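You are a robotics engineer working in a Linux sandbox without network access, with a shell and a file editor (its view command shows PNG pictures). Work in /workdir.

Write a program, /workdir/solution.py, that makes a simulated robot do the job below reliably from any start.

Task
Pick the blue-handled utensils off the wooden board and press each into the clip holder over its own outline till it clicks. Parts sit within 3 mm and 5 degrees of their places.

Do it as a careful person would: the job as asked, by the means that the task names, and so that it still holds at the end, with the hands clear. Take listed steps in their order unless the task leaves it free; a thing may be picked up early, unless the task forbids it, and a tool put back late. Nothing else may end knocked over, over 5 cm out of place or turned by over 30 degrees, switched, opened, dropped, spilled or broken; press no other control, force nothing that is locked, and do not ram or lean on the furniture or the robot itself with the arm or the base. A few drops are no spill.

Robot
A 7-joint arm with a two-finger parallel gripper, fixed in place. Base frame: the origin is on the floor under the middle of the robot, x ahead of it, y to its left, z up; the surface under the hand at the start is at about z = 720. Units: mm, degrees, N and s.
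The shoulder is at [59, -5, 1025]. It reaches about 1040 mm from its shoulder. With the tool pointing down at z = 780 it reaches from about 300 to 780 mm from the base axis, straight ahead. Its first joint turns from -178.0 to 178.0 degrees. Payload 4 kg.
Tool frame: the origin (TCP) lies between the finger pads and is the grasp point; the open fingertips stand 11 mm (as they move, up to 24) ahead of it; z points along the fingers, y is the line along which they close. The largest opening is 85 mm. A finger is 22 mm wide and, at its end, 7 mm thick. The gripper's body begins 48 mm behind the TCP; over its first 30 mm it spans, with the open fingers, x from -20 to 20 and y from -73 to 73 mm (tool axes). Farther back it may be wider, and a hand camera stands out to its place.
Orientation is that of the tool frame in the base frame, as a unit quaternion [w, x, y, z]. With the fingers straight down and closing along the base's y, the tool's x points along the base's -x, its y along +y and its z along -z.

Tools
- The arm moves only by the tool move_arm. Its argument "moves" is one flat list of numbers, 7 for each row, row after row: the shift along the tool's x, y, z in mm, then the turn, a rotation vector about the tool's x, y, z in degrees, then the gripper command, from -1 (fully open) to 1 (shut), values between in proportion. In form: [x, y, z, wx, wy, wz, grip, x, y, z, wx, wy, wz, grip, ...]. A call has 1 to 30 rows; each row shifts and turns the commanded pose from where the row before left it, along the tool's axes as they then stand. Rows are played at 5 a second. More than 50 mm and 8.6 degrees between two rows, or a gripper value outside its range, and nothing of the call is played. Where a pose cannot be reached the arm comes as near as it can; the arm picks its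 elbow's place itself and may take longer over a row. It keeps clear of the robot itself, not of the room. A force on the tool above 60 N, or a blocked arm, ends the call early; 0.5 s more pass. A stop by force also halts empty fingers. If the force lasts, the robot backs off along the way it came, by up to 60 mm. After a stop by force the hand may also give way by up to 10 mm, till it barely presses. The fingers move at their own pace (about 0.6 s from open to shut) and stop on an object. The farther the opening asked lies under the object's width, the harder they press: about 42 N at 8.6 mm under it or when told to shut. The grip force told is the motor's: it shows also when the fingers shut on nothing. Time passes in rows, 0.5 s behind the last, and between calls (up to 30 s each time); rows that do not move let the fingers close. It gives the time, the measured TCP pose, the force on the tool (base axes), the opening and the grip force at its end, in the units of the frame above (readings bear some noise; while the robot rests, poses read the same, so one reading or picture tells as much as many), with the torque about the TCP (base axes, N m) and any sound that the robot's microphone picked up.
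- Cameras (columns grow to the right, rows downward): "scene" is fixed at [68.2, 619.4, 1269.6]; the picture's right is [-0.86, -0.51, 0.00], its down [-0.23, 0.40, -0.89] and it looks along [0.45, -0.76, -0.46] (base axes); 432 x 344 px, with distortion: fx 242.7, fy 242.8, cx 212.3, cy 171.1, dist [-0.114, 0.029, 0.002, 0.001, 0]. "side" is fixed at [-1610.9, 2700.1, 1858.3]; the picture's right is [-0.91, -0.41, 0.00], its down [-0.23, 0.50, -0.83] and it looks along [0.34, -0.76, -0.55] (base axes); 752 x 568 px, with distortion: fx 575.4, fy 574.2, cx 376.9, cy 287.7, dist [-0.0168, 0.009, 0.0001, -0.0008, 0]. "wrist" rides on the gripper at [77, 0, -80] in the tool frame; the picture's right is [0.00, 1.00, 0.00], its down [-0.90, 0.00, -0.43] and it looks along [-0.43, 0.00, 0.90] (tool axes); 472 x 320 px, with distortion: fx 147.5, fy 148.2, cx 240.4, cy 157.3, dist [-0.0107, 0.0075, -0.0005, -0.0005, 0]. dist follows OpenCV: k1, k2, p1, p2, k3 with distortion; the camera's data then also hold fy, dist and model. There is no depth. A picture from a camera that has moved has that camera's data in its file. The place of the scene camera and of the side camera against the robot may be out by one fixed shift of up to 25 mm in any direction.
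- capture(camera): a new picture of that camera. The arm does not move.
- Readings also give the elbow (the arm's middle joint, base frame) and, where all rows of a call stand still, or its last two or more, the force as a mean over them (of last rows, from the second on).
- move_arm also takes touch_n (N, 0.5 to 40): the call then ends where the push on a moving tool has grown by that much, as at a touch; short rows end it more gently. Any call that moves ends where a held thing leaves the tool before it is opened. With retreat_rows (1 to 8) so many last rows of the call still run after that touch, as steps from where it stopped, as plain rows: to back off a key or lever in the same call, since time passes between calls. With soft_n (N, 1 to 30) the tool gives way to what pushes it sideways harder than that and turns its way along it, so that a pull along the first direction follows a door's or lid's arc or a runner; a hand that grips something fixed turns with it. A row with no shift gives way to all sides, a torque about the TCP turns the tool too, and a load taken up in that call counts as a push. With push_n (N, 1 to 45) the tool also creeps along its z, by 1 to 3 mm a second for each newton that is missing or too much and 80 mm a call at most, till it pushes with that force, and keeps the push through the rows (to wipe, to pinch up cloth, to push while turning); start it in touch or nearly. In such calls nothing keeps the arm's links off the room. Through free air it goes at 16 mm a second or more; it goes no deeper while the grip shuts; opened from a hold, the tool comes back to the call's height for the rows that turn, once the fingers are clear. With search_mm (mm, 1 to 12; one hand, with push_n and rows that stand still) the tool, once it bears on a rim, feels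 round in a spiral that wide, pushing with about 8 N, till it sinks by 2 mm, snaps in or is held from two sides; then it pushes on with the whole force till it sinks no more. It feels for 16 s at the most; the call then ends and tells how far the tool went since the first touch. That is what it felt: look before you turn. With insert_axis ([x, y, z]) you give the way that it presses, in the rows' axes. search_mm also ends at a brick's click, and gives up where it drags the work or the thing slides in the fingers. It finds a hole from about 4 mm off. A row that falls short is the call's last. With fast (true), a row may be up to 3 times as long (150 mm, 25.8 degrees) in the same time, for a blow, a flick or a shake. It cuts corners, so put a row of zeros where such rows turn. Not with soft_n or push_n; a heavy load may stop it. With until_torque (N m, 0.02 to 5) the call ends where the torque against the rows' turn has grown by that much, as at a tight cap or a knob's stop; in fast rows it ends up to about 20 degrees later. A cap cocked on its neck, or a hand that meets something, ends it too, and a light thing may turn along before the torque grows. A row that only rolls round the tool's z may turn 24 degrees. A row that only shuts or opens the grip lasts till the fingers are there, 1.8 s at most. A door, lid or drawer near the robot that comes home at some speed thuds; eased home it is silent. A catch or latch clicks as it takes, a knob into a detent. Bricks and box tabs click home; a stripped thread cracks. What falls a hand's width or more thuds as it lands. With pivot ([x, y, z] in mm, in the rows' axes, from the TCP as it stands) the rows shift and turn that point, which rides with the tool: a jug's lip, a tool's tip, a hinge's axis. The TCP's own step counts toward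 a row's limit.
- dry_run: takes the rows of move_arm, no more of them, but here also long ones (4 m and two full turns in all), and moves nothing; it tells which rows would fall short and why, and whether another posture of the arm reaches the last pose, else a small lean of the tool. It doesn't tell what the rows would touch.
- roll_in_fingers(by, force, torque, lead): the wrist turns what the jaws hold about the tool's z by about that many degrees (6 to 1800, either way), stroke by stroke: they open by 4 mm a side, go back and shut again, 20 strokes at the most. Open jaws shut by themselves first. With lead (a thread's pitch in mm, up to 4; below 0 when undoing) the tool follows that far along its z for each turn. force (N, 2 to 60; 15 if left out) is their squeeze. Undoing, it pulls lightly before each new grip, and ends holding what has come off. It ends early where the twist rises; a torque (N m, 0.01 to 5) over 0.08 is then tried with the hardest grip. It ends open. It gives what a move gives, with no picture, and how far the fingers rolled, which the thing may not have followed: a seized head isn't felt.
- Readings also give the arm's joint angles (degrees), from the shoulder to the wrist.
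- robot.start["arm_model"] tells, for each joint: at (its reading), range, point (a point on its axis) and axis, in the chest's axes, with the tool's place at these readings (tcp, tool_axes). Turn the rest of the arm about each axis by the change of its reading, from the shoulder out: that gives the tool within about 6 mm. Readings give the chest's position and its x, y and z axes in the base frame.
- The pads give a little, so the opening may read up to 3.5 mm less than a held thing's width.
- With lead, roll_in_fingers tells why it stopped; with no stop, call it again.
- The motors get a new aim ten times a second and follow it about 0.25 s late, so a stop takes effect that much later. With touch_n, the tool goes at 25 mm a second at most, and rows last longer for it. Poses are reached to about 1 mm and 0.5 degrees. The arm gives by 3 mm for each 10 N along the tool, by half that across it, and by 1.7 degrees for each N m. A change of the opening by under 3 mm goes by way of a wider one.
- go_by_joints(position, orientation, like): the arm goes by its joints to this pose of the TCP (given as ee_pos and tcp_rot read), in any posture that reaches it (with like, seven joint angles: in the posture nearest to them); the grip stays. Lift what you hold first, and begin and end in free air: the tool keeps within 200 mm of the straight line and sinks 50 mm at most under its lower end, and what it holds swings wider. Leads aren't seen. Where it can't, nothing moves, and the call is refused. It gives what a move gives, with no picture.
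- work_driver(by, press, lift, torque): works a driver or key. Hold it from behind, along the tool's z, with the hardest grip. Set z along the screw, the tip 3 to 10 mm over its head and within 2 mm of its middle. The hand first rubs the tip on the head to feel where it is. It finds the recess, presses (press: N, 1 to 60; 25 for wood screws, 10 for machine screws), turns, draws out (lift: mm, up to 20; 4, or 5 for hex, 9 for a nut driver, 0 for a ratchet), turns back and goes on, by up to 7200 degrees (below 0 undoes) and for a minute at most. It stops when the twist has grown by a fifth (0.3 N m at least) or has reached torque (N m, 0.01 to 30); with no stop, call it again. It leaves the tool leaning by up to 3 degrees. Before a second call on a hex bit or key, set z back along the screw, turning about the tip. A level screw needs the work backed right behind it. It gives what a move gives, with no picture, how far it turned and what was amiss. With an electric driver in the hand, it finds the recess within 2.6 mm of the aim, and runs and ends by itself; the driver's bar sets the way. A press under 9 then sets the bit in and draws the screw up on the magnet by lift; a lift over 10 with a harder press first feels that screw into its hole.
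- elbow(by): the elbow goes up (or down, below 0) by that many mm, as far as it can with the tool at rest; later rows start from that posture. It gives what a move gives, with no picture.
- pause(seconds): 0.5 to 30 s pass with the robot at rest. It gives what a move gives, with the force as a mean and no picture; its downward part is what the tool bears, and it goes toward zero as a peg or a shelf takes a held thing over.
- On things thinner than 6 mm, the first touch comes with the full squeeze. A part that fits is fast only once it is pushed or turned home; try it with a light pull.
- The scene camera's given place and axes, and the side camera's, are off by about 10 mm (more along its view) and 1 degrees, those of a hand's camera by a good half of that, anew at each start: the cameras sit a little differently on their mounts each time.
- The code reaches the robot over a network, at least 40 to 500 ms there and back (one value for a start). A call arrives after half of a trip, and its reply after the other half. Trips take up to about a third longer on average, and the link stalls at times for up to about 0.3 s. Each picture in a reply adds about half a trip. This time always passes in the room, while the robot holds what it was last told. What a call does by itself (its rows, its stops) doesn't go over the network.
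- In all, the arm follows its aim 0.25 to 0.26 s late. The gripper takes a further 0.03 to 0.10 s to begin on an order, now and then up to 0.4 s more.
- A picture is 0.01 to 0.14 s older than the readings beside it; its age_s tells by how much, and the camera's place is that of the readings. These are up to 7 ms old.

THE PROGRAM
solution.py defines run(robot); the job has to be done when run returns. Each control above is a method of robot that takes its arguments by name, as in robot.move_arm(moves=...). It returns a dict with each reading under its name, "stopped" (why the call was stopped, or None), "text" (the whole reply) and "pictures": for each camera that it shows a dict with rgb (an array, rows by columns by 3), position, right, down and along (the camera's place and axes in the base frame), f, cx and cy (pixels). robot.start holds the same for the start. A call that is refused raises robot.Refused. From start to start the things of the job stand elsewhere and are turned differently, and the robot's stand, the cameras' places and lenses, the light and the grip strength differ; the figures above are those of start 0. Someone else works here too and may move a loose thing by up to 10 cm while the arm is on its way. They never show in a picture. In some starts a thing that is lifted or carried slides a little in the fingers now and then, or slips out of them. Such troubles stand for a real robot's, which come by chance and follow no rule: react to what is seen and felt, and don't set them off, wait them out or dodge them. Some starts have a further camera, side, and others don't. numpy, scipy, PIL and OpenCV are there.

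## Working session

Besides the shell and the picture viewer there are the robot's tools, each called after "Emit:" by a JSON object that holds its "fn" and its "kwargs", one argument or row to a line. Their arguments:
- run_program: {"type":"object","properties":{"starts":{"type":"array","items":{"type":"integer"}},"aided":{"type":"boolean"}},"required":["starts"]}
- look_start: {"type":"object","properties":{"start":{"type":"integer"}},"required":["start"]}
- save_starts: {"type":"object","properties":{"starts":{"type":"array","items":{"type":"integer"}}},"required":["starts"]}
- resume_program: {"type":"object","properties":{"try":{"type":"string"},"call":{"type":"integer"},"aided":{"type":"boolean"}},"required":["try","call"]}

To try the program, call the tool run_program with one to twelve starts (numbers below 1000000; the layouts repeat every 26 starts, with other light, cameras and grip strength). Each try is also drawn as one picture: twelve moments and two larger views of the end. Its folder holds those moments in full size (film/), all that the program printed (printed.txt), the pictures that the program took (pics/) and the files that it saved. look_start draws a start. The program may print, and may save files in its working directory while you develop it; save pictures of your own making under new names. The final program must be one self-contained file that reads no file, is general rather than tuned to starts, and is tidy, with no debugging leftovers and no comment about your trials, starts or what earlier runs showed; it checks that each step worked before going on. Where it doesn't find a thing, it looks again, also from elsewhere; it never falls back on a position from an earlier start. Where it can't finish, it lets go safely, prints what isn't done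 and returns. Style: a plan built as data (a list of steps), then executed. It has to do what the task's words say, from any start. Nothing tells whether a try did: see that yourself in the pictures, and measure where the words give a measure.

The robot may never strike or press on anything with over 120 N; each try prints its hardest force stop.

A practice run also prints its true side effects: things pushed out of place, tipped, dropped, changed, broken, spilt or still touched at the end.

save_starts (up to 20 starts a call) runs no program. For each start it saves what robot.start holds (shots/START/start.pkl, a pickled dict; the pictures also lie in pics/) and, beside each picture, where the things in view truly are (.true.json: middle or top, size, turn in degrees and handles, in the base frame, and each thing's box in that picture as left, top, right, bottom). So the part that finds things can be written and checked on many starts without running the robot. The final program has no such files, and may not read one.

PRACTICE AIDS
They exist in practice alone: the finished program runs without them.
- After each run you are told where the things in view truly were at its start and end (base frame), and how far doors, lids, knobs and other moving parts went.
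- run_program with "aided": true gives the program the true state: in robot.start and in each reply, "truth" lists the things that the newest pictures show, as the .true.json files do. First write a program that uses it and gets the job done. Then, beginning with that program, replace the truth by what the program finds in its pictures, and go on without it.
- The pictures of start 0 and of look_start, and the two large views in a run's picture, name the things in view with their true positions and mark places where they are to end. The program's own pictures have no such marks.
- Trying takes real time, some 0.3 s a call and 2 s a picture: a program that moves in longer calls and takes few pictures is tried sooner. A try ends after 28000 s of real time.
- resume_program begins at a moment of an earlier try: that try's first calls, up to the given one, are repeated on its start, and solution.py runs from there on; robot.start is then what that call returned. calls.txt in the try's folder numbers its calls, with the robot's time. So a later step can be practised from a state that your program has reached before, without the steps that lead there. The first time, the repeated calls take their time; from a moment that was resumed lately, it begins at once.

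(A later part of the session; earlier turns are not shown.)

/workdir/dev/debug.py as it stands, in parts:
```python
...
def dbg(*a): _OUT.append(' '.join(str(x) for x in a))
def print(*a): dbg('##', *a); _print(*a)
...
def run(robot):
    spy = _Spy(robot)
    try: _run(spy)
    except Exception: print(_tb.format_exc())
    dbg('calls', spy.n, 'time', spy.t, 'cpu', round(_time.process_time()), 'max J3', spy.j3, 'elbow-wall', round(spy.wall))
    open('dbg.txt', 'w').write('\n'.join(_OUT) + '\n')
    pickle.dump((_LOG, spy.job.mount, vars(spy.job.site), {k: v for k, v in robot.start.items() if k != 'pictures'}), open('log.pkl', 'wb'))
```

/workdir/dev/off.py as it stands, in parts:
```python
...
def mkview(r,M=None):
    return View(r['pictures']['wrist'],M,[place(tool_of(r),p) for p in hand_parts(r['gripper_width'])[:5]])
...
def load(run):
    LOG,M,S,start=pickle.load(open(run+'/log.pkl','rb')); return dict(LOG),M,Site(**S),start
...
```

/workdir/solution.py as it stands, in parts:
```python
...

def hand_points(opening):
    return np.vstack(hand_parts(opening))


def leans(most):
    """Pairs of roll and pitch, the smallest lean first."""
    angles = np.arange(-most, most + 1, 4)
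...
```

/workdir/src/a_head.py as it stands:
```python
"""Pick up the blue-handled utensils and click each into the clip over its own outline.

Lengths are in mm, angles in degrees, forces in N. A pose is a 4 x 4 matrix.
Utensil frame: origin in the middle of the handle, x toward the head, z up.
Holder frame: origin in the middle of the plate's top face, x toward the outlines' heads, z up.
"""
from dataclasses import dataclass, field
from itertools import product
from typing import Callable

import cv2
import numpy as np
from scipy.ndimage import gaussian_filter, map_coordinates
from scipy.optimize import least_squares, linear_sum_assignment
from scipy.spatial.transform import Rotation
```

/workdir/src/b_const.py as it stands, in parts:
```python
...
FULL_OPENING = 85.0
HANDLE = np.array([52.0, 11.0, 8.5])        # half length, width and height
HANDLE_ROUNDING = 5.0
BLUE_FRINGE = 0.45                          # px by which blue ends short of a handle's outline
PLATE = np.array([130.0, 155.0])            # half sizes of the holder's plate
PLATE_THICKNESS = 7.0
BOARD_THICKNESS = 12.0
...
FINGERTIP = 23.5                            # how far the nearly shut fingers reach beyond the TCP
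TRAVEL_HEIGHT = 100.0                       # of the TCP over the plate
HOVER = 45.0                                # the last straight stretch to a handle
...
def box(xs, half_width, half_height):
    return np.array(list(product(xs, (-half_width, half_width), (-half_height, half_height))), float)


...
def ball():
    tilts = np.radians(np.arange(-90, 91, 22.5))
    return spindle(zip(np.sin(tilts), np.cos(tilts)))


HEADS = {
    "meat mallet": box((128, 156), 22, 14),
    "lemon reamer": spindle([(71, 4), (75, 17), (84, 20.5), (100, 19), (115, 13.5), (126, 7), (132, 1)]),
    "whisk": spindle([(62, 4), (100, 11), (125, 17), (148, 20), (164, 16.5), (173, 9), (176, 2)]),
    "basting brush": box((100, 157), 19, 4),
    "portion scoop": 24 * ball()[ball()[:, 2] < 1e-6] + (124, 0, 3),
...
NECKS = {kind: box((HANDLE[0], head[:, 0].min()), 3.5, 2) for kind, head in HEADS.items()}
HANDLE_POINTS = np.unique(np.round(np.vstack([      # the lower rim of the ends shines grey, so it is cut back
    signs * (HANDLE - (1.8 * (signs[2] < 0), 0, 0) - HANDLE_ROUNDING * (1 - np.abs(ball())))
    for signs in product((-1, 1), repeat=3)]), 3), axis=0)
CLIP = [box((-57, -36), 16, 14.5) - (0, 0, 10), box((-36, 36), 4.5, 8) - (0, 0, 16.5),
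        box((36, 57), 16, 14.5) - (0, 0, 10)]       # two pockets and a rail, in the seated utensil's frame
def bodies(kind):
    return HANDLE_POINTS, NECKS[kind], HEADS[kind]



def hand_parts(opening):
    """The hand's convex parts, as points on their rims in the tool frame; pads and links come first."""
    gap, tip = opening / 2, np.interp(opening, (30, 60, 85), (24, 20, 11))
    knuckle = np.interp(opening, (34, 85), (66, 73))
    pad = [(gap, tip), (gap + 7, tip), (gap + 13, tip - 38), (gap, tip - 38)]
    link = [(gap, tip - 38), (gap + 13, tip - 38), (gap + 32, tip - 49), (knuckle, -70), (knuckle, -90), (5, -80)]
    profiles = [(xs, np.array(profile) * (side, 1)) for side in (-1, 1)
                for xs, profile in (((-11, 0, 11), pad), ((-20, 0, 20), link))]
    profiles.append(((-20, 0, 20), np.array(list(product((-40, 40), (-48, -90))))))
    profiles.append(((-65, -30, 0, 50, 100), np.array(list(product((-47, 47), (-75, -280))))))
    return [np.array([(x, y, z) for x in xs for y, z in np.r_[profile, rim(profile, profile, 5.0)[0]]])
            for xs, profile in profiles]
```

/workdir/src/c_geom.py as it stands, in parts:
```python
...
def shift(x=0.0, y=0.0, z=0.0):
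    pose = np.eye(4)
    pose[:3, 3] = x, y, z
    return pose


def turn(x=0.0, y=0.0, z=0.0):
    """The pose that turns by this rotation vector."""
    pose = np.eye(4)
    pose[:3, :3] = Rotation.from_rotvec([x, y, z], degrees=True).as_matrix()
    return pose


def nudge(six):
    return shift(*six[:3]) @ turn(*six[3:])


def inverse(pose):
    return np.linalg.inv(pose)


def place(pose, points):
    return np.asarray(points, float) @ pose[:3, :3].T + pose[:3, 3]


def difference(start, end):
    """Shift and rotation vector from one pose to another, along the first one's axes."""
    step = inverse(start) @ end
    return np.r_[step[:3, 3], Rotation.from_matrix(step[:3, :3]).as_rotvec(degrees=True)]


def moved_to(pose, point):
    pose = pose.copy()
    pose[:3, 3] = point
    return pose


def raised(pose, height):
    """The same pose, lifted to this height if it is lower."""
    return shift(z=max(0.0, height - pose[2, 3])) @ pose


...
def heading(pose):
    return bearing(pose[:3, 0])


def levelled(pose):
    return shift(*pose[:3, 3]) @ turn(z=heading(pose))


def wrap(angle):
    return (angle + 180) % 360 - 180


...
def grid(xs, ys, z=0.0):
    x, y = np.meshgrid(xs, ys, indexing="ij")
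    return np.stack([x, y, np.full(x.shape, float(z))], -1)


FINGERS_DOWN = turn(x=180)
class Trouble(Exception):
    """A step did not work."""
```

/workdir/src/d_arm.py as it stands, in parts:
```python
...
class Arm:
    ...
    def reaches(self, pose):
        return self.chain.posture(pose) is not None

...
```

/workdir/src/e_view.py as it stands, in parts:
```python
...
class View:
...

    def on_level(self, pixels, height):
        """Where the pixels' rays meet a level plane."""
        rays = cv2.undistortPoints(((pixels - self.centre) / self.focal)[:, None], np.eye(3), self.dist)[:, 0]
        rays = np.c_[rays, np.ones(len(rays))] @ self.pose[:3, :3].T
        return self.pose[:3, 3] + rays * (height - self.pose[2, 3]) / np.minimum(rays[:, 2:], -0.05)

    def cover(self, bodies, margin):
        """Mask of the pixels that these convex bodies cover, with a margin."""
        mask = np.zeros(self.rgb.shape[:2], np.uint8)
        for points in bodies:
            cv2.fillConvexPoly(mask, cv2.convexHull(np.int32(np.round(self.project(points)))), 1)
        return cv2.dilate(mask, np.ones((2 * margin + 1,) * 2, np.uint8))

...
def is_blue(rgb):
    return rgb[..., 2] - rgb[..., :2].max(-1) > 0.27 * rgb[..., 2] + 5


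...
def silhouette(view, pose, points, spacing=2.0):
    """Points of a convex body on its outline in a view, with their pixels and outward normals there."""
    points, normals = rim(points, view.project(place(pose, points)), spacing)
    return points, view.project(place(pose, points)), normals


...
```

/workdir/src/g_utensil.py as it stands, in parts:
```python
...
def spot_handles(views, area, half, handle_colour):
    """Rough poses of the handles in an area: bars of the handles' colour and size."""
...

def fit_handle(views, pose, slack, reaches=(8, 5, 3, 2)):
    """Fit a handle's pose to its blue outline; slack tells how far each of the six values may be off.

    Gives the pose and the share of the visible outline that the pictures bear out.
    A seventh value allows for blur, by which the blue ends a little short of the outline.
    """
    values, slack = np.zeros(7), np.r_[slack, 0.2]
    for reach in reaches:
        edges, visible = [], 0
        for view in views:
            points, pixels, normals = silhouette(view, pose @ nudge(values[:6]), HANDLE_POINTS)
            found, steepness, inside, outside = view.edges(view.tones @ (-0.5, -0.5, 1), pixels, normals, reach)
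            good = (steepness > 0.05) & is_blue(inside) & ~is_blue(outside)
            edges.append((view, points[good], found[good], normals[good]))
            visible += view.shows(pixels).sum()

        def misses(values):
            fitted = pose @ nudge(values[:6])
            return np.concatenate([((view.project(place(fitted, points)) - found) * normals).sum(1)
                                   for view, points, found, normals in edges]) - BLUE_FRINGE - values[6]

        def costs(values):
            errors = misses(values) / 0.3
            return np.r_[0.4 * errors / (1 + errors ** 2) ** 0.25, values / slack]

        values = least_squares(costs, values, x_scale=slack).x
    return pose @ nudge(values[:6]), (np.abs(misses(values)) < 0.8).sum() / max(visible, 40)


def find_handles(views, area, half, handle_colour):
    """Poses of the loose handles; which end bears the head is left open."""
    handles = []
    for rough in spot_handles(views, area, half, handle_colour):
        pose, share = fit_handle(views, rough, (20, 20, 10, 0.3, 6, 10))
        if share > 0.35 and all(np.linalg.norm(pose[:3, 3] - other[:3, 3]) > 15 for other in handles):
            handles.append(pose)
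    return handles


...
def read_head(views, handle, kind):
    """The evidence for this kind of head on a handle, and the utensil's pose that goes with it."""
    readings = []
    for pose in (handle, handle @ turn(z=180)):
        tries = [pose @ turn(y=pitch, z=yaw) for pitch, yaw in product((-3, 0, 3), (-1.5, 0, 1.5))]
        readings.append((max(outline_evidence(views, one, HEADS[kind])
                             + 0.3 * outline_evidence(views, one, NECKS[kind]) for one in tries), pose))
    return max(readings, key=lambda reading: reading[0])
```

```bash
cd /workdir; cp -r src tmp/src_013; python3 - <<'E'
import re
def sub(f,a,b):
    s=open(f).read(); assert s.count(a)==1,(f,a,s.count(a)); open(f,'w').write(s.replace(a,b))
sub('src/b_const.py','''HANDLE_POINTS = np.unique(np.round(np.vstack([      # the lower rim of the ends shines grey, so it is cut back
    signs * (HANDLE - (1.8 * (signs[2] < 0), 0, 0) - HANDLE_ROUNDING * (1 - np.abs(ball())))
    for signs in product((-1, 1), repeat=3)]), 3), axis=0)
''','''HANDLE_POINTS = np.unique(np.round(np.vstack([signs * (HANDLE - HANDLE_ROUNDING * (1 - np.abs(ball())))
                                              for signs in product((-1, 1), repeat=3)]), 3), axis=0)
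''')
sub('src/b_const.py','''BLUE_FRINGE = 0.45                          # px by which blue ends short of a handle's outline
''','''BLUE_FRINGE = 0.45                          # px by which blue ends short of a handle's outline
GREY_RIM = 1.8                              # the lower rim of its ends shines grey
''')
sub('src/b_const.py','''HEADS[kind]



def''','''HEADS[kind]


def''')
sub('src/c_geom.py','''def levelled(pose):''','''def roll_of(pose):
    return np.degrees(np.arctan2(pose[2, 1], pose[2, 2]))


def unrolled(pose):
    return pose @ turn(x=-roll_of(pose))


def levelled(pose):''')
sub('src/e_view.py','''    def on_level(self, pixels, height):
        """Where the pixels' rays meet a level plane."""
        rays = cv2.undistortPoints(((pixels - self.centre) / self.focal)[:, None], np.eye(3), self.dist)[:, 0]
        rays = np.c_[rays, np.ones(len(rays))] @ self.pose[:3, :3].T
        return self.pose[:3, 3] + rays * (height - self.pose[2, 3]) / np.minimum(rays[:, 2:], -0.05)

''','')
sub('src/g_utensil.py','''    values, slack = np.zeros(7), np.r_[slack, 0.2]
''','''    values, slack = np.zeros(7), np.r_[slack, 0.2]
    pose, roll = unrolled(pose), turn(x=roll_of(pose))
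    body = place(roll, HANDLE_POINTS)
    body[:, 0] -= GREY_RIM * np.sign(body[:, 0]) * (body[:, 2] < 0)
''')
sub('src/g_utensil.py','silhouette(view, pose @ nudge(values[:6]), HANDLE_POINTS)','silhouette(view, pose @ nudge(values[:6]), body)')
sub('src/g_utensil.py','return pose @ nudge(values[:6]), (np.abs(misses(values)) < 0.8).sum() / max(visible, 40)','return pose @ nudge(values[:6]) @ roll, (np.abs(misses(values)) < 0.8).sum() / max(visible, 40)')
E
grep -n "on_level" src/* dev/*.py | head -3
cat > tmp/t1.py <<'E'
exec(open('dev/off.py').read())
import re
from multiprocessing import Pool
def work(run):
    L,M,site,start=load(run); out=[]
    txt=open(run+'/dbg.txt').read()
    items=[(int(m[1]),m[2],[float(x) for x in m.groups()[2:]]) for m in re.finditer(r'\[(\d+)\] inspect (.*) True \((-?\d+),(-?\d+),(-?\d+) h(-?\d+)',txt)]
    if run.endswith('32'): items=items[:8]+[(243,'basting brush',[-54,135,26,50])]
    for n,k,(u,v,z,h) in items[:9]:
        ns=[m for m in L if m<=n][-2:]
        vs=[mkview(L[m],M) for m in ns]
        rough=site.holder@shift(u,v,z)@turn(z=h)
        fits=[fit_handle(vs,rough@turn(x=r),(20,20,10,0.3,6,10)) for r in (0,90)]
        out.append(f"{run[-2:]} {n} {k:14s} "+' '.join(f'{s:.2f} z{difference(site.holder,p)[2]:.0f} ev{read_head(vs,p,k)[0]:.2f} |' for p,s in fits))
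    return out
with Pool(4) as P:
    for o in P.map(work,['runs/013_start32','runs/013_start37','runs/013_start41','runs/013_start30']): print('\n'.join(o))
E
nproc; python3 tmp/t1.py
```

```text
2
32 37 whisk          1.00 z2 ev0.92 | 0.96 z2 ev0.82 |
32 71 whisk          0.99 z2 ev0.91 | 0.97 z2 ev0.84 |
32 105 whisk          0.67 z35 ev0.79 | 0.40 z37 ev0.68 |
32 141 basting brush  1.00 z3 ev0.89 | 0.87 z3 ev0.47 |
32 175 basting brush  0.99 z2 ev0.95 | 0.76 z3 ev0.49 |
32 209 basting brush  1.00 z2 ev0.92 | 0.83 z2 ev0.49 |
32 265 portion scoop  1.00 z5 ev1.04 | 0.93 z5 ev0.76 |
32 284 portion scoop  0.99 z5 ev1.03 | 0.93 z5 ev0.74 |
32 243 basting brush  0.41 z28 ev0.48 | 0.76 z30 ev0.82 |
37 42 whisk          1.00 z3 ev0.91 | 0.82 z3 ev0.83 |
37 71 basting brush  1.00 z3 ev0.90 | 0.78 z3 ev0.58 |
37 105 basting brush  0.86 z22 ev0.98 | 0.64 z23 ev0.49 |
37 200 basting brush  0.99 z2 ev1.03 | 0.77 z3 ev0.57 |
37 229 basting brush  0.99 z3 ev1.02 | 0.85 z2 ev0.56 |
37 323 portion scoop  0.99 z5 ev1.04 | 0.85 z5 ev0.72 |
37 360 lemon reamer   0.99 z8 ev0.93 | 0.67 z11 ev0.90 |
37 397 meat mallet    1.00 z5 ev0.93 | 0.81 z5 ev0.57 |
37 432 meat mallet    0.93 z4 ev0.84 | 0.63 z6 ev0.72 |
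41 38 whisk          0.99 z5 ev0.83 | 0.89 z6 ev0.72 |
41 69 basting brush  1.00 z1 ev0.84 | 0.81 z2 ev0.42 |
41 96 portion scoop  0.97 z5 ev1.03 | 0.90 z5 ev0.74 |
41 124 lemon reamer   0.98 z-6 ev0.74 | 0.79 z-6 ev0.69 |
41 146 lemon reamer   0.99 z-6 ev0.74 | 0.82 z-6 ev0.71 |
41 168 lemon reamer   0.98 z-5 ev0.73 | 0.78 z-5 ev0.69 |
41 190 lemon reamer   0.98 z-6 ev0.73 | 0.79 z-6 ev0.70 |
41 213 meat mallet    0.93 z3 ev0.89 | 0.66 z5 ev0.68 |
41 260 meat mallet    0.59 z24 ev0.74 | 0.46 z27 ev0.45 |
30 37 whisk          0.99 z5 ev0.78 | 0.67 z6 ev0.74 |
30 67 basting brush  0.99 z2 ev0.80 | 0.69 z3 ev0.49 |
30 99 portion scoop  0.99 z5 ev1.06 | 0.88 z5 ev0.78 |
30 125 lemon reamer   0.75 z-2 ev0.86 | 0.88 z-2 ev0.87 |
30 144 lemon reamer   0.97 z5 ev0.87 | 0.71 z5 ev0.85 |
30 171 meat mallet    0.98 z4 ev0.85 | 0.71 z5 ev0.51 |
```

```bash
cd /workdir; python3 - <<'E'
def sub(f,a,b):
    s=open(f).read(); assert s.count(a)==1,(f,a,s.count(a)); open(f,'w').write(s.replace(a,b))
sub('src/g_utensil.py','''    return pose @ nudge(values[:6]) @ roll, (np.abs(misses(values)) < 0.8).sum() / max(visible, 40)''',
'''    share = np.exp(-(misses(values) / 0.7) ** 2 - (values[6] / 0.7) ** 2).sum() / max(visible, 40)
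    return pose @ nudge(values[:6]) @ roll, share''')
E
python3 tmp/t1.py
```

```text
32 37 whisk          0.89 z2 ev0.92 | 0.13 z2 ev0.82 |
32 71 whisk          0.88 z2 ev0.91 | 0.14 z2 ev0.84 |
32 105 whisk          0.48 z35 ev0.79 | 0.13 z37 ev0.68 |
32 141 basting brush  0.92 z3 ev0.89 | 0.16 z3 ev0.47 |
32 175 basting brush  0.86 z2 ev0.95 | 0.19 z3 ev0.49 |
32 209 basting brush  0.92 z2 ev0.92 | 0.20 z2 ev0.49 |
32 265 portion scoop  0.91 z5 ev1.04 | 0.13 z5 ev0.76 |
32 284 portion scoop  0.91 z5 ev1.03 | 0.13 z5 ev0.74 |
32 243 basting brush  0.26 z28 ev0.48 | 0.58 z30 ev0.82 |
37 42 whisk          0.87 z3 ev0.91 | 0.09 z3 ev0.83 |
37 71 basting brush  0.88 z3 ev0.90 | 0.16 z3 ev0.58 |
37 105 basting brush  0.65 z22 ev0.98 | 0.14 z23 ev0.49 |
37 200 basting brush  0.87 z2 ev1.03 | 0.13 z3 ev0.57 |
37 229 basting brush  0.90 z3 ev1.02 | 0.12 z2 ev0.56 |
37 323 portion scoop  0.89 z5 ev1.04 | 0.12 z5 ev0.72 |
37 360 lemon reamer   0.76 z8 ev0.93 | 0.23 z11 ev0.90 |
37 397 meat mallet    0.80 z5 ev0.93 | 0.11 z5 ev0.57 |
37 432 meat mallet    0.76 z4 ev0.84 | 0.16 z6 ev0.72 |
41 38 whisk          0.85 z5 ev0.83 | 0.09 z6 ev0.72 |
41 69 basting brush  0.87 z1 ev0.84 | 0.15 z2 ev0.42 |
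41 96 portion scoop  0.89 z5 ev1.03 | 0.15 z5 ev0.74 |
41 124 lemon reamer   0.92 z-6 ev0.74 | 0.59 z-6 ev0.69 |
41 146 lemon reamer   0.92 z-6 ev0.74 | 0.58 z-6 ev0.71 |
41 168 lemon reamer   0.91 z-5 ev0.73 | 0.60 z-5 ev0.69 |
41 190 lemon reamer   0.92 z-6 ev0.73 | 0.58 z-6 ev0.70 |
41 213 meat mallet    0.77 z3 ev0.89 | 0.13 z5 ev0.68 |
41 260 meat mallet    0.31 z24 ev0.74 | 0.27 z27 ev0.45 |
30 37 whisk          0.72 z5 ev0.78 | 0.07 z6 ev0.74 |
30 67 basting brush  0.82 z2 ev0.80 | 0.36 z3 ev0.49 |
30 99 portion scoop  0.85 z5 ev1.06 | 0.11 z5 ev0.78 |
30 125 lemon reamer   0.61 z-2 ev0.86 | 0.45 z-2 ev0.87 |
30 144 lemon reamer   0.76 z5 ev0.87 | 0.10 z5 ev0.85 |
30 171 meat mallet    0.69 z4 ev0.85 | 0.07 z5 ev0.51 |
```

```bash
cd /workdir; python3 - <<'E'
def sub(f,a,b):
    s=open(f).read(); assert s.count(a)==1,(f,a,s.count(a)); open(f,'w').write(s.replace(a,b))
sub('src/g_utensil.py','''    share = np.exp(-(misses(values) / 0.7) ** 2 - (values[6] / 0.7) ** 2).sum() / max(visible, 40)
    return pose @ nudge(values[:6]) @ roll, share''','''    share = (np.abs(misses(values)) < 0.8).sum() / max(visible, 40)
    return Fit(pose @ nudge(values[:6]) @ roll, share, values[6])''')
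sub('src/g_utensil.py','''def fit_handle(views, pose, slack, reaches=(8, 5, 3, 2)):
    """Fit a handle's pose to its blue outline; slack tells how far each of the six values may be off.

    Gives the pose and the share of the visible outline that the pictures bear out.
    A seventh value allows for blur, by which the blue ends a little short of the outline.
    """
''','''class Fit(NamedTuple):
    pose: np.ndarray
    share: float        # of the visible outline that the pictures bear out
    shortfall: float    # px by which the blue is slimmer than expected


def fit_handle(views, pose, slack, reaches=(8, 5, 3, 2)):
    """Fit a handle's pose to its blue outline; slack tells how far each of the six values may be off."""
''')
sub('src/a_head.py','import Callable','import Callable, NamedTuple')
E
cat > tmp/t1.py <<'E'
exec(open('dev/off.py').read())
import re
from multiprocessing import Pool
def work(run):
    L,M,site,start=load(run); out=[]
    txt=open(run+'/dbg.txt').read()
    items=[(int(m[1]),m[2],[float(x) for x in m.groups()[2:]]) for m in re.finditer(r'\[(\d+)\] inspect (.*) True \((-?\d+),(-?\d+),(-?\d+) h(-?\d+)',txt)]
    if run.endswith('32'): items=items[:4]+[(243,'basting brush',[-54,135,26,50])]
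    for n,k,(u,v,z,h) in items[:5]:
        ns=[m for m in L if m<=n][-2:]
        vs=[mkview(L[m],M) for m in ns]
        rough=site.holder@shift(u,v,z)@turn(z=h)
        fits=[fit_handle(vs,rough@turn(x=r),(20,20,10,0.3,6,10)) for r in (0,90)]
        out.append(' '.join(f'{f.share:.2f}/{f.shortfall:+.2f}' for f in fits))
    return run[-2:]+' '+' | '.join(out)
with Pool(2) as P:
    for o in P.map(work,sorted(glob.glob('runs/013*'))): print(o)
E
python3 tmp/t1.py
```

```text
26 0.99/+0.02 0.94/-0.96 | 0.99/-0.03 0.82/-0.88 | 0.99/-0.11 0.91/-1.00 | 1.00/+0.06 0.94/-0.87 | 1.00/-0.17 0.66/-0.54
29 0.99/-0.13 0.83/-0.96 | 0.99/+0.09 0.74/-0.67 | 1.00/+0.03 0.90/-0.91 | 0.97/-0.25 0.68/-0.58 | 0.99/-0.11 0.89/-1.01
30 0.99/-0.32 0.67/-1.02 | 0.99/+0.03 0.69/-0.50 | 0.99/-0.04 0.88/-0.95 | 0.75/-0.08 0.88/-0.55 | 0.97/-0.14 0.71/-0.93
32 1.00/-0.06 0.96/-0.92 | 0.99/-0.02 0.97/-0.90 | 0.67/-0.25 0.40/-0.72 | 1.00/-0.03 0.87/-0.85 | 0.41/+0.37 0.76/+0.09
33 0.99/+0.06 0.93/-0.87 | 1.00/+0.00 0.92/-0.99 | 0.99/+0.03 0.92/-0.93 | 1.00/-0.27 0.67/-0.60 | 1.00/-0.07 0.83/-0.88
34 0.99/-0.18 0.86/-0.99 | 0.99/-0.17 0.90/-1.01 | 1.00/+0.02 0.76/-0.74 | 0.99/+0.05 0.97/-0.91 | 0.95/-0.38 0.72/-0.66
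35 1.00/-0.18 0.88/-0.99 | 0.99/-0.08 0.99/-0.98 | 0.97/+0.01 0.91/-0.86 | 0.99/+0.04 0.90/-0.88 | 0.98/-0.24 0.68/-0.58
37 1.00/-0.12 0.82/-0.98 | 1.00/-0.05 0.78/-0.82 | 0.86/-0.25 0.64/-0.80 | 0.99/-0.08 0.77/-0.88 | 0.99/-0.03 0.85/-0.93
38 0.97/-0.08 0.98/-0.96 | 0.99/-0.10 0.79/-0.76 | 0.99/-0.02 0.93/-0.87 | 0.96/-0.28 0.67/-0.49 | 0.98/-0.31 0.71/-0.92
39 0.99/-0.16 0.84/-0.98 | 1.00/-0.07 0.88/-0.91 | 0.99/-0.01 0.97/-0.97 | 0.96/-0.37 0.71/-0.52 | 0.97/+0.01 0.81/-0.75
40 0.99/-0.15 0.88/-0.94 | 0.98/+0.15 0.90/-0.79 | 1.00/-0.01 0.96/-0.91 | 1.00/-0.23 0.67/-0.53 | 0.99/-0.07 0.84/-0.91
41 0.99/-0.17 0.89/-0.99 | 1.00/-0.07 0.81/-0.85 | 0.97/+0.03 0.90/-0.87 | 0.98/+0.07 0.79/-0.28 | 0.99/+0.05 0.82/-0.30
```

```bash
cd /workdir; python3 - <<'E'
def sub(f,a,b):
    s=open(f).read(); assert s.count(a)==1,(f,a,s.count(a)); open(f,'w').write(s.replace(a,b))
sub('src/g_utensil.py','''    """Poses of the loose handles; which end bears the head is left open."""
    handles = []
    for rough in spot_handles(views, area, half, handle_colour):
        pose, share = fit_handle(views, rough, (20, 20, 10, 0.3, 6, 10))
''','''    """Poses of the loose handles, flat or on their side; which end bears the head is left open."""
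    handles = []
    for rough in spot_handles(views, area, half, handle_colour):
        fits = [fit_handle(views, rough @ turn(x=roll), (20, 20, 10, 0.3, 6, 10)) for roll in (0, 90)]
        pose, share, _ = max(fits, key=lambda fit: fit.share - abs(fit.shortfall))
''')
sub('src/g_utensil.py','''        tries = [pose @ turn(y=pitch, z=yaw) for pitch, yaw in product((-3, 0, 3), (-1.5, 0, 1.5))]
''','''        rolls = roll_of(pose) + np.array((0, 180) if HEADS[kind][:, 2].mean() < -1 else (0,))
        tries = [unrolled(pose) @ turn(y=pitch, z=yaw) @ turn(x=roll)
                 for pitch, yaw, roll in product((-3, 0, 3), (-1.5, 0, 1.5), rolls)]
''')
sub('src/a_head.py','''from itertools import product
''','''from functools import cache
from itertools import product
''')
sub('src/a_head.py','''from scipy.spatial.transform''','''from scipy.spatial.distance import cdist
from scipy.spatial.transform''')
E
python3 --version
cat > src/h_site.py <<'E'


# ---------------------------------------------------------------- what is known of the workplace

def bounds(pose, points):
    """The box round some points, as a pose and half sizes."""
    return pose @ shift(*(points.min(0) + points.max(0)) / 2), np.ptp(points, axis=0) / 2


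def clear_of(points, boxes, margin):
    return not any((np.abs((points - pose[:3, 3]) @ pose[:3, :3]) < half + margin).all(1).any() for pose, half in boxes)


@dataclass
class Site:
    holder: np.ndarray = None
    slots: dict = field(default_factory=dict)       # kind: pose of the seated utensil, holder frame
    board: np.ndarray = None
    board_half: np.ndarray = None
    walls: list = field(default_factory=list)
    clutter: np.ndarray = None                      # points of the board that other things cover
    loose: dict = field(default_factory=dict)       # kind: pose where it was last seen
    seated: set = field(default_factory=set)

    @property
    def travel_height(self):
        return self.holder[2, 3] + TRAVEL_HEIGHT

    def seat(self, kind):
        return self.holder @ self.slots[kind]

    def unseated(self):
        return [kind for kind in self.slots if kind not in self.seated]

    def likely_pose(self, kind, seen):
        """A handle looks the same upside down, so take the way up that it had before, or else the right one."""
        before = roll_of(self.loose.get(kind, np.eye(4)))
        return min(seen, seen @ turn(x=180),
                   key=lambda pose: abs(wrap(roll_of(pose) - before)) + abs(roll_of(pose)) / 4)

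    def loose_blue(self, view):
        """How surely each pixel shows a loose handle, and neither a seated one nor a printed outline."""
        printed = [place(self.holder, place(slot, body) * (1, 1, 0))
                   for kind, slot in self.slots.items() for body in bodies(kind)]
        clips = [place(self.seat(kind), part) for kind in self.slots for part in CLIP]
        seated = [place(self.seat(kind), HANDLE_POINTS) for kind in self.seated]
        doubtful = view.cover(printed, 2) > view.cover(clips, 0)
        return is_blue(view.rgb) * (1 - 0.6 * doubtful) * (1 - view.cover(seated, 2))

    def obstacles(self, without=None):
        """Boxes round all that the hand must keep off; counter and board first."""
        x, y = self.board_half
        boxes = [bounds(self.board, box((-2000, 2000), 2000, 100) - (0, 0, 100 + BOARD_THICKNESS)),
                 bounds(self.board, box((-x, x), y, 50) - (0, 0, 50)),
                 bounds(self.holder, box((-PLATE[0], PLATE[0]), PLATE[1], 50) - (0, 0, 50))]
        boxes += [bounds(wall, box((0, 2000), 2000, 2000)) for wall in self.walls]
        boxes += [bounds(self.seat(kind), part) for kind in self.slots for part in CLIP]
        poses = {**self.loose, **{kind: self.seat(kind) for kind in self.seated}}
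        return boxes + [bounds(pose, body) for kind, pose in poses.items() if kind != without
                        for body in bodies(kind)]

    def covering(self, kind):
        """The other loose utensils that lie over this one's place in the holder."""
        room = [bounds(self.seat(kind), box((-70, length(kind)), 42, 60))]
        return [other for other, pose in self.loose.items() if other != kind
                and not clear_of(place(pose, grid(np.arange(-HANDLE[0], length(other), 5), 0)[:, 0]), room, 0)]

    def bare_under(self, points):
        """Whether those of the points that hang low have nothing but the board under them."""
        low = points[points[:, 2] < self.board[2, 3] + 45]
        return ((np.abs(place(inverse(self.board), low)[:, :2]) < self.board_half).all()
                and (cdist(low[:, :2], self.clutter[:, :2]) > 8).all())


# ---------------------------------------------------------------- planning the hand's poses

def leans(most):
    """Pairs of roll and pitch, the smallest lean first."""
    angles = np.arange(-most, most + 1, 4)
    return sorted((pair for pair in product(angles, repeat=2) if np.hypot(*pair) <= most),
                  key=lambda pair: np.hypot(1.3 * pair[0], pair[1]))


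def plan_close_look(site, arm, utensil):
    """Two poses side by side over a utensil, with the camera on the side of its head."""
    hand, boxes = hand_points(FULL_OPENING), site.obstacles()
    for (roll, pitch), height in product(leans(44), (125, 155)):
        poses = [levelled(utensil) @ turn(roll, pitch) @ shift(25, side, height) @ FINGERS_DOWN for side in (-45, 45)]
        if all(clear_of(place(pose, hand), boxes, 20) and arm.reaches(raised(pose, site.travel_height))
               for pose in poses):
            return sorted(poses, key=lambda pose: np.linalg.norm(pose[:3, 3] - arm.aim[:3, 3]))
    raise Trouble("there is no place to look at it from")


def overturned(utensil):
    return abs(roll_of(utensil)) > 135


def on_its_side(utensil):
    return 45 < abs(roll_of(utensil)) <= 135


def best_grasp(utensil):
    """Roll, pitch and place along the handle of the grasp from which a utensil is best brought upright."""
    if overturned(utensil):
        return 0, -44, -32
    return (24 * np.sign(roll_of(utensil)), 0, 16) if on_its_side(utensil) else (0, 0, 0)


def grasp_pose(utensil, roll, pitch, along, facing=0):
    """The hand's pose with the fingertips on the handle's axis."""
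    return levelled(utensil @ shift(along)) @ turn(roll, pitch) @ turn(z=facing) @ shift(z=FINGERTIP) @ FINGERS_DOWN


def plan_grasp(site, arm, kind):
    """Pose and opening for gripping the handle: as deep and as near to the best grasp as the room allows."""
    utensil = site.loose[kind]
    boxes = site.obstacles(without=kind) + [bounds(utensil, HEADS[kind])]
    best_roll, best_pitch, best_along = best_grasp(utensil)
    weight = 2 if best_along else 1

    def cost(option):
        (roll, pitch), along, facing = option
        return (weight * (np.hypot(1.3 * (roll - best_roll), pitch - best_pitch) + abs(along - best_along) / 4)
                + facing / 4)

    def fits(pose, opening):
        return clear_of(place(pose, hand_points(opening)), boxes, 0.8)

    fingers = sorted((3 * (7 - depth) + 36 - opening + abs(aside), depth, opening, aside)
                     for depth in range(-3, 8) for opening, aside in ((36, 0), (29, 0), (29, -3), (29, 3)))
    choice, least = None, np.inf
    for option in sorted(product(leans(44), (0, 16, -16, 32, -32), (0, 180)), key=cost):
        if cost(option) >= least:
            break
        base = grasp_pose(utensil, *option[0], *option[1:])
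        if not any(fits(base @ shift(0, aside, -3), 29) for aside in (-3, 3)):
            continue
        if not (arm.reaches(base) and arm.reaches(raised(base @ shift(z=-HOVER), site.travel_height))):
            continue
        for extra, depth, opening, aside in fingers:
            if cost(option) + extra < least and all(fits(base @ shift(0, aside, depth - back), opening)
                                                    for back in (0, HOVER)):
                choice, least = (base @ shift(0, aside, min(depth + 2.5, 7)), opening), cost(option) + extra
    if choice is None:
        raise Trouble("there is no room for the fingers at its handle")
    return choice


def free_places(site, kind, near):
    """Poses on the board where a utensil has room, first those that lie and face like the given one."""
    others = site.obstacles(without=kind)[2:]
    footprint = grid(np.arange(-70, length(kind) + 25, 10), np.arange(-45, 46, 10)).reshape(-1, 3)
    xs, ys = (np.arange(-half, half, 20) for half in site.board_half)
    options = [site.board @ shift(x, y) @ facing for facing in [turn(z=angle) for angle in range(0, 360, 45)]
               for x, y in product(xs, ys)]
    options.sort(key=lambda pose: np.linalg.norm(pose[:2, 3] - near[:2, 3])
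                 + 3 * abs(wrap(heading(pose) - heading(near))))
    for pose in options:
        points = place(pose, footprint)
        if site.bare_under(points) and all(clear_of(points + (0, 0, z), others, 5) for z in (5, 20, 35, 50)):
            yield pose


def plan_set_down(site, arm, kind, held):
    """A pose of the hand that lays the held utensil down as near to upright as it can, or None.

    One that is upside down is laid so, along the board, where it can be taken up to be turned over.
    """
    others = site.obstacles(without=kind)[2:]
    lean = np.degrees(np.arctan2(held[2, 1], -held[2, 2]))      # of the hand, were the utensil upright
    lying = turn(x=180 * (abs(lean) > 135))
    roll = lying if abs(lean) > 135 else turn(x=np.clip(lean, -40, 40) - lean)
    near = moved_to(site.holder @ turn(z=90 * overturned(lying)), arm.aim[:3, 3])
    for spot in free_places(site, kind, near):
        pose = spot @ shift(z=HANDLE[2] + 5)
        hands = pose @ turn(y=-3) @ roll @ inverse(held), grasp_pose(pose, *best_grasp(lying))
        if all(clear_of(place(hand, hand_points(36)), others, 3) and arm.reaches(hand)
               and arm.reaches(raised(hand, site.travel_height)) for hand in hands):
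            return hands[0]
    return None


def plan_turn_over(site, arm, kind, held):
    """Two lists of poses that turn an upside-down utensil end over end, or None.

    The first swings it till its tip is just over the board, past the vertical. The second draws the tip along
    the board and lowers the hand, so that the handle turns between the pads till the utensil lies right way up.
    """
    body, others = np.vstack(bodies(kind)), site.obstacles(without=kind)[2:]
    pivot = shift(place(inverse(held), (0, 0, FINGERTIP - 6))[0])
    lever, bend = length(kind) - pivot[0, 3], np.degrees(np.arccos(held[2, 0]))
    if bend > 60 or pivot[0, 3] > -10:
        return None
    steep, flat, drag = 70, 8, 30

    def hand_at(dip, x, clearance, swivel=0.0):
        pose = turn(y=dip) @ inverse(pivot)
        return (shift(x, 0, clearance - place(pose, body)[:, 2].min()) @ turn(y=swivel) @ pose) @ inverse(held)

    def foot(dip, part):
        return length(kind) - lever * np.cos(np.radians(dip)) + drag * (0.5 - part)

    swing = [hand_at(dip, foot(steep, 0), np.interp(dip, (steep, 100, 180), (15, 30, 90)))
             for dip in np.linspace(180, steep, 7)]
    lowering = [hand_at(dip, foot(dip, part), 0, (90 + bend - flat) * part)
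                for dip, part in np.linspace((steep, 0), (flat, 1), 9)]
    for spot in free_places(site, kind, arm.aim @ held @ turn(z=180)):
        swept = [place(spot @ hand, hand_points(36)) for hand in swing + lowering]
        swept += [place(spot @ hand @ held, body) for hand in swing]
        if clear_of(np.vstack(swept), others, 8) and all(arm.reaches(spot @ hand) for hand in swing[::-1] + lowering):
            return [spot @ hand for hand in swing], [spot @ hand for hand in lowering]
    return None
E
python3 - <<'E'
def sub(f,a,b):
    s=open(f).read(); assert s.count(a)==1,(f,a,s.count(a)); open(f,'w').write(s.replace(a,b))
sub('/workdir/src/b_const.py','''def hand_parts(opening):''','''def length(kind):
    """From the middle of the handle to the head's tip."""
    return HEADS[kind][:, 0].max()


def hand_parts(opening):''')
open('/workdir/src/b_const.py','a').write('''

@cache
def hand_points(opening):
    return np.vstack(hand_parts(opening))
''')
E
```

```text
Python 3.13.15
```

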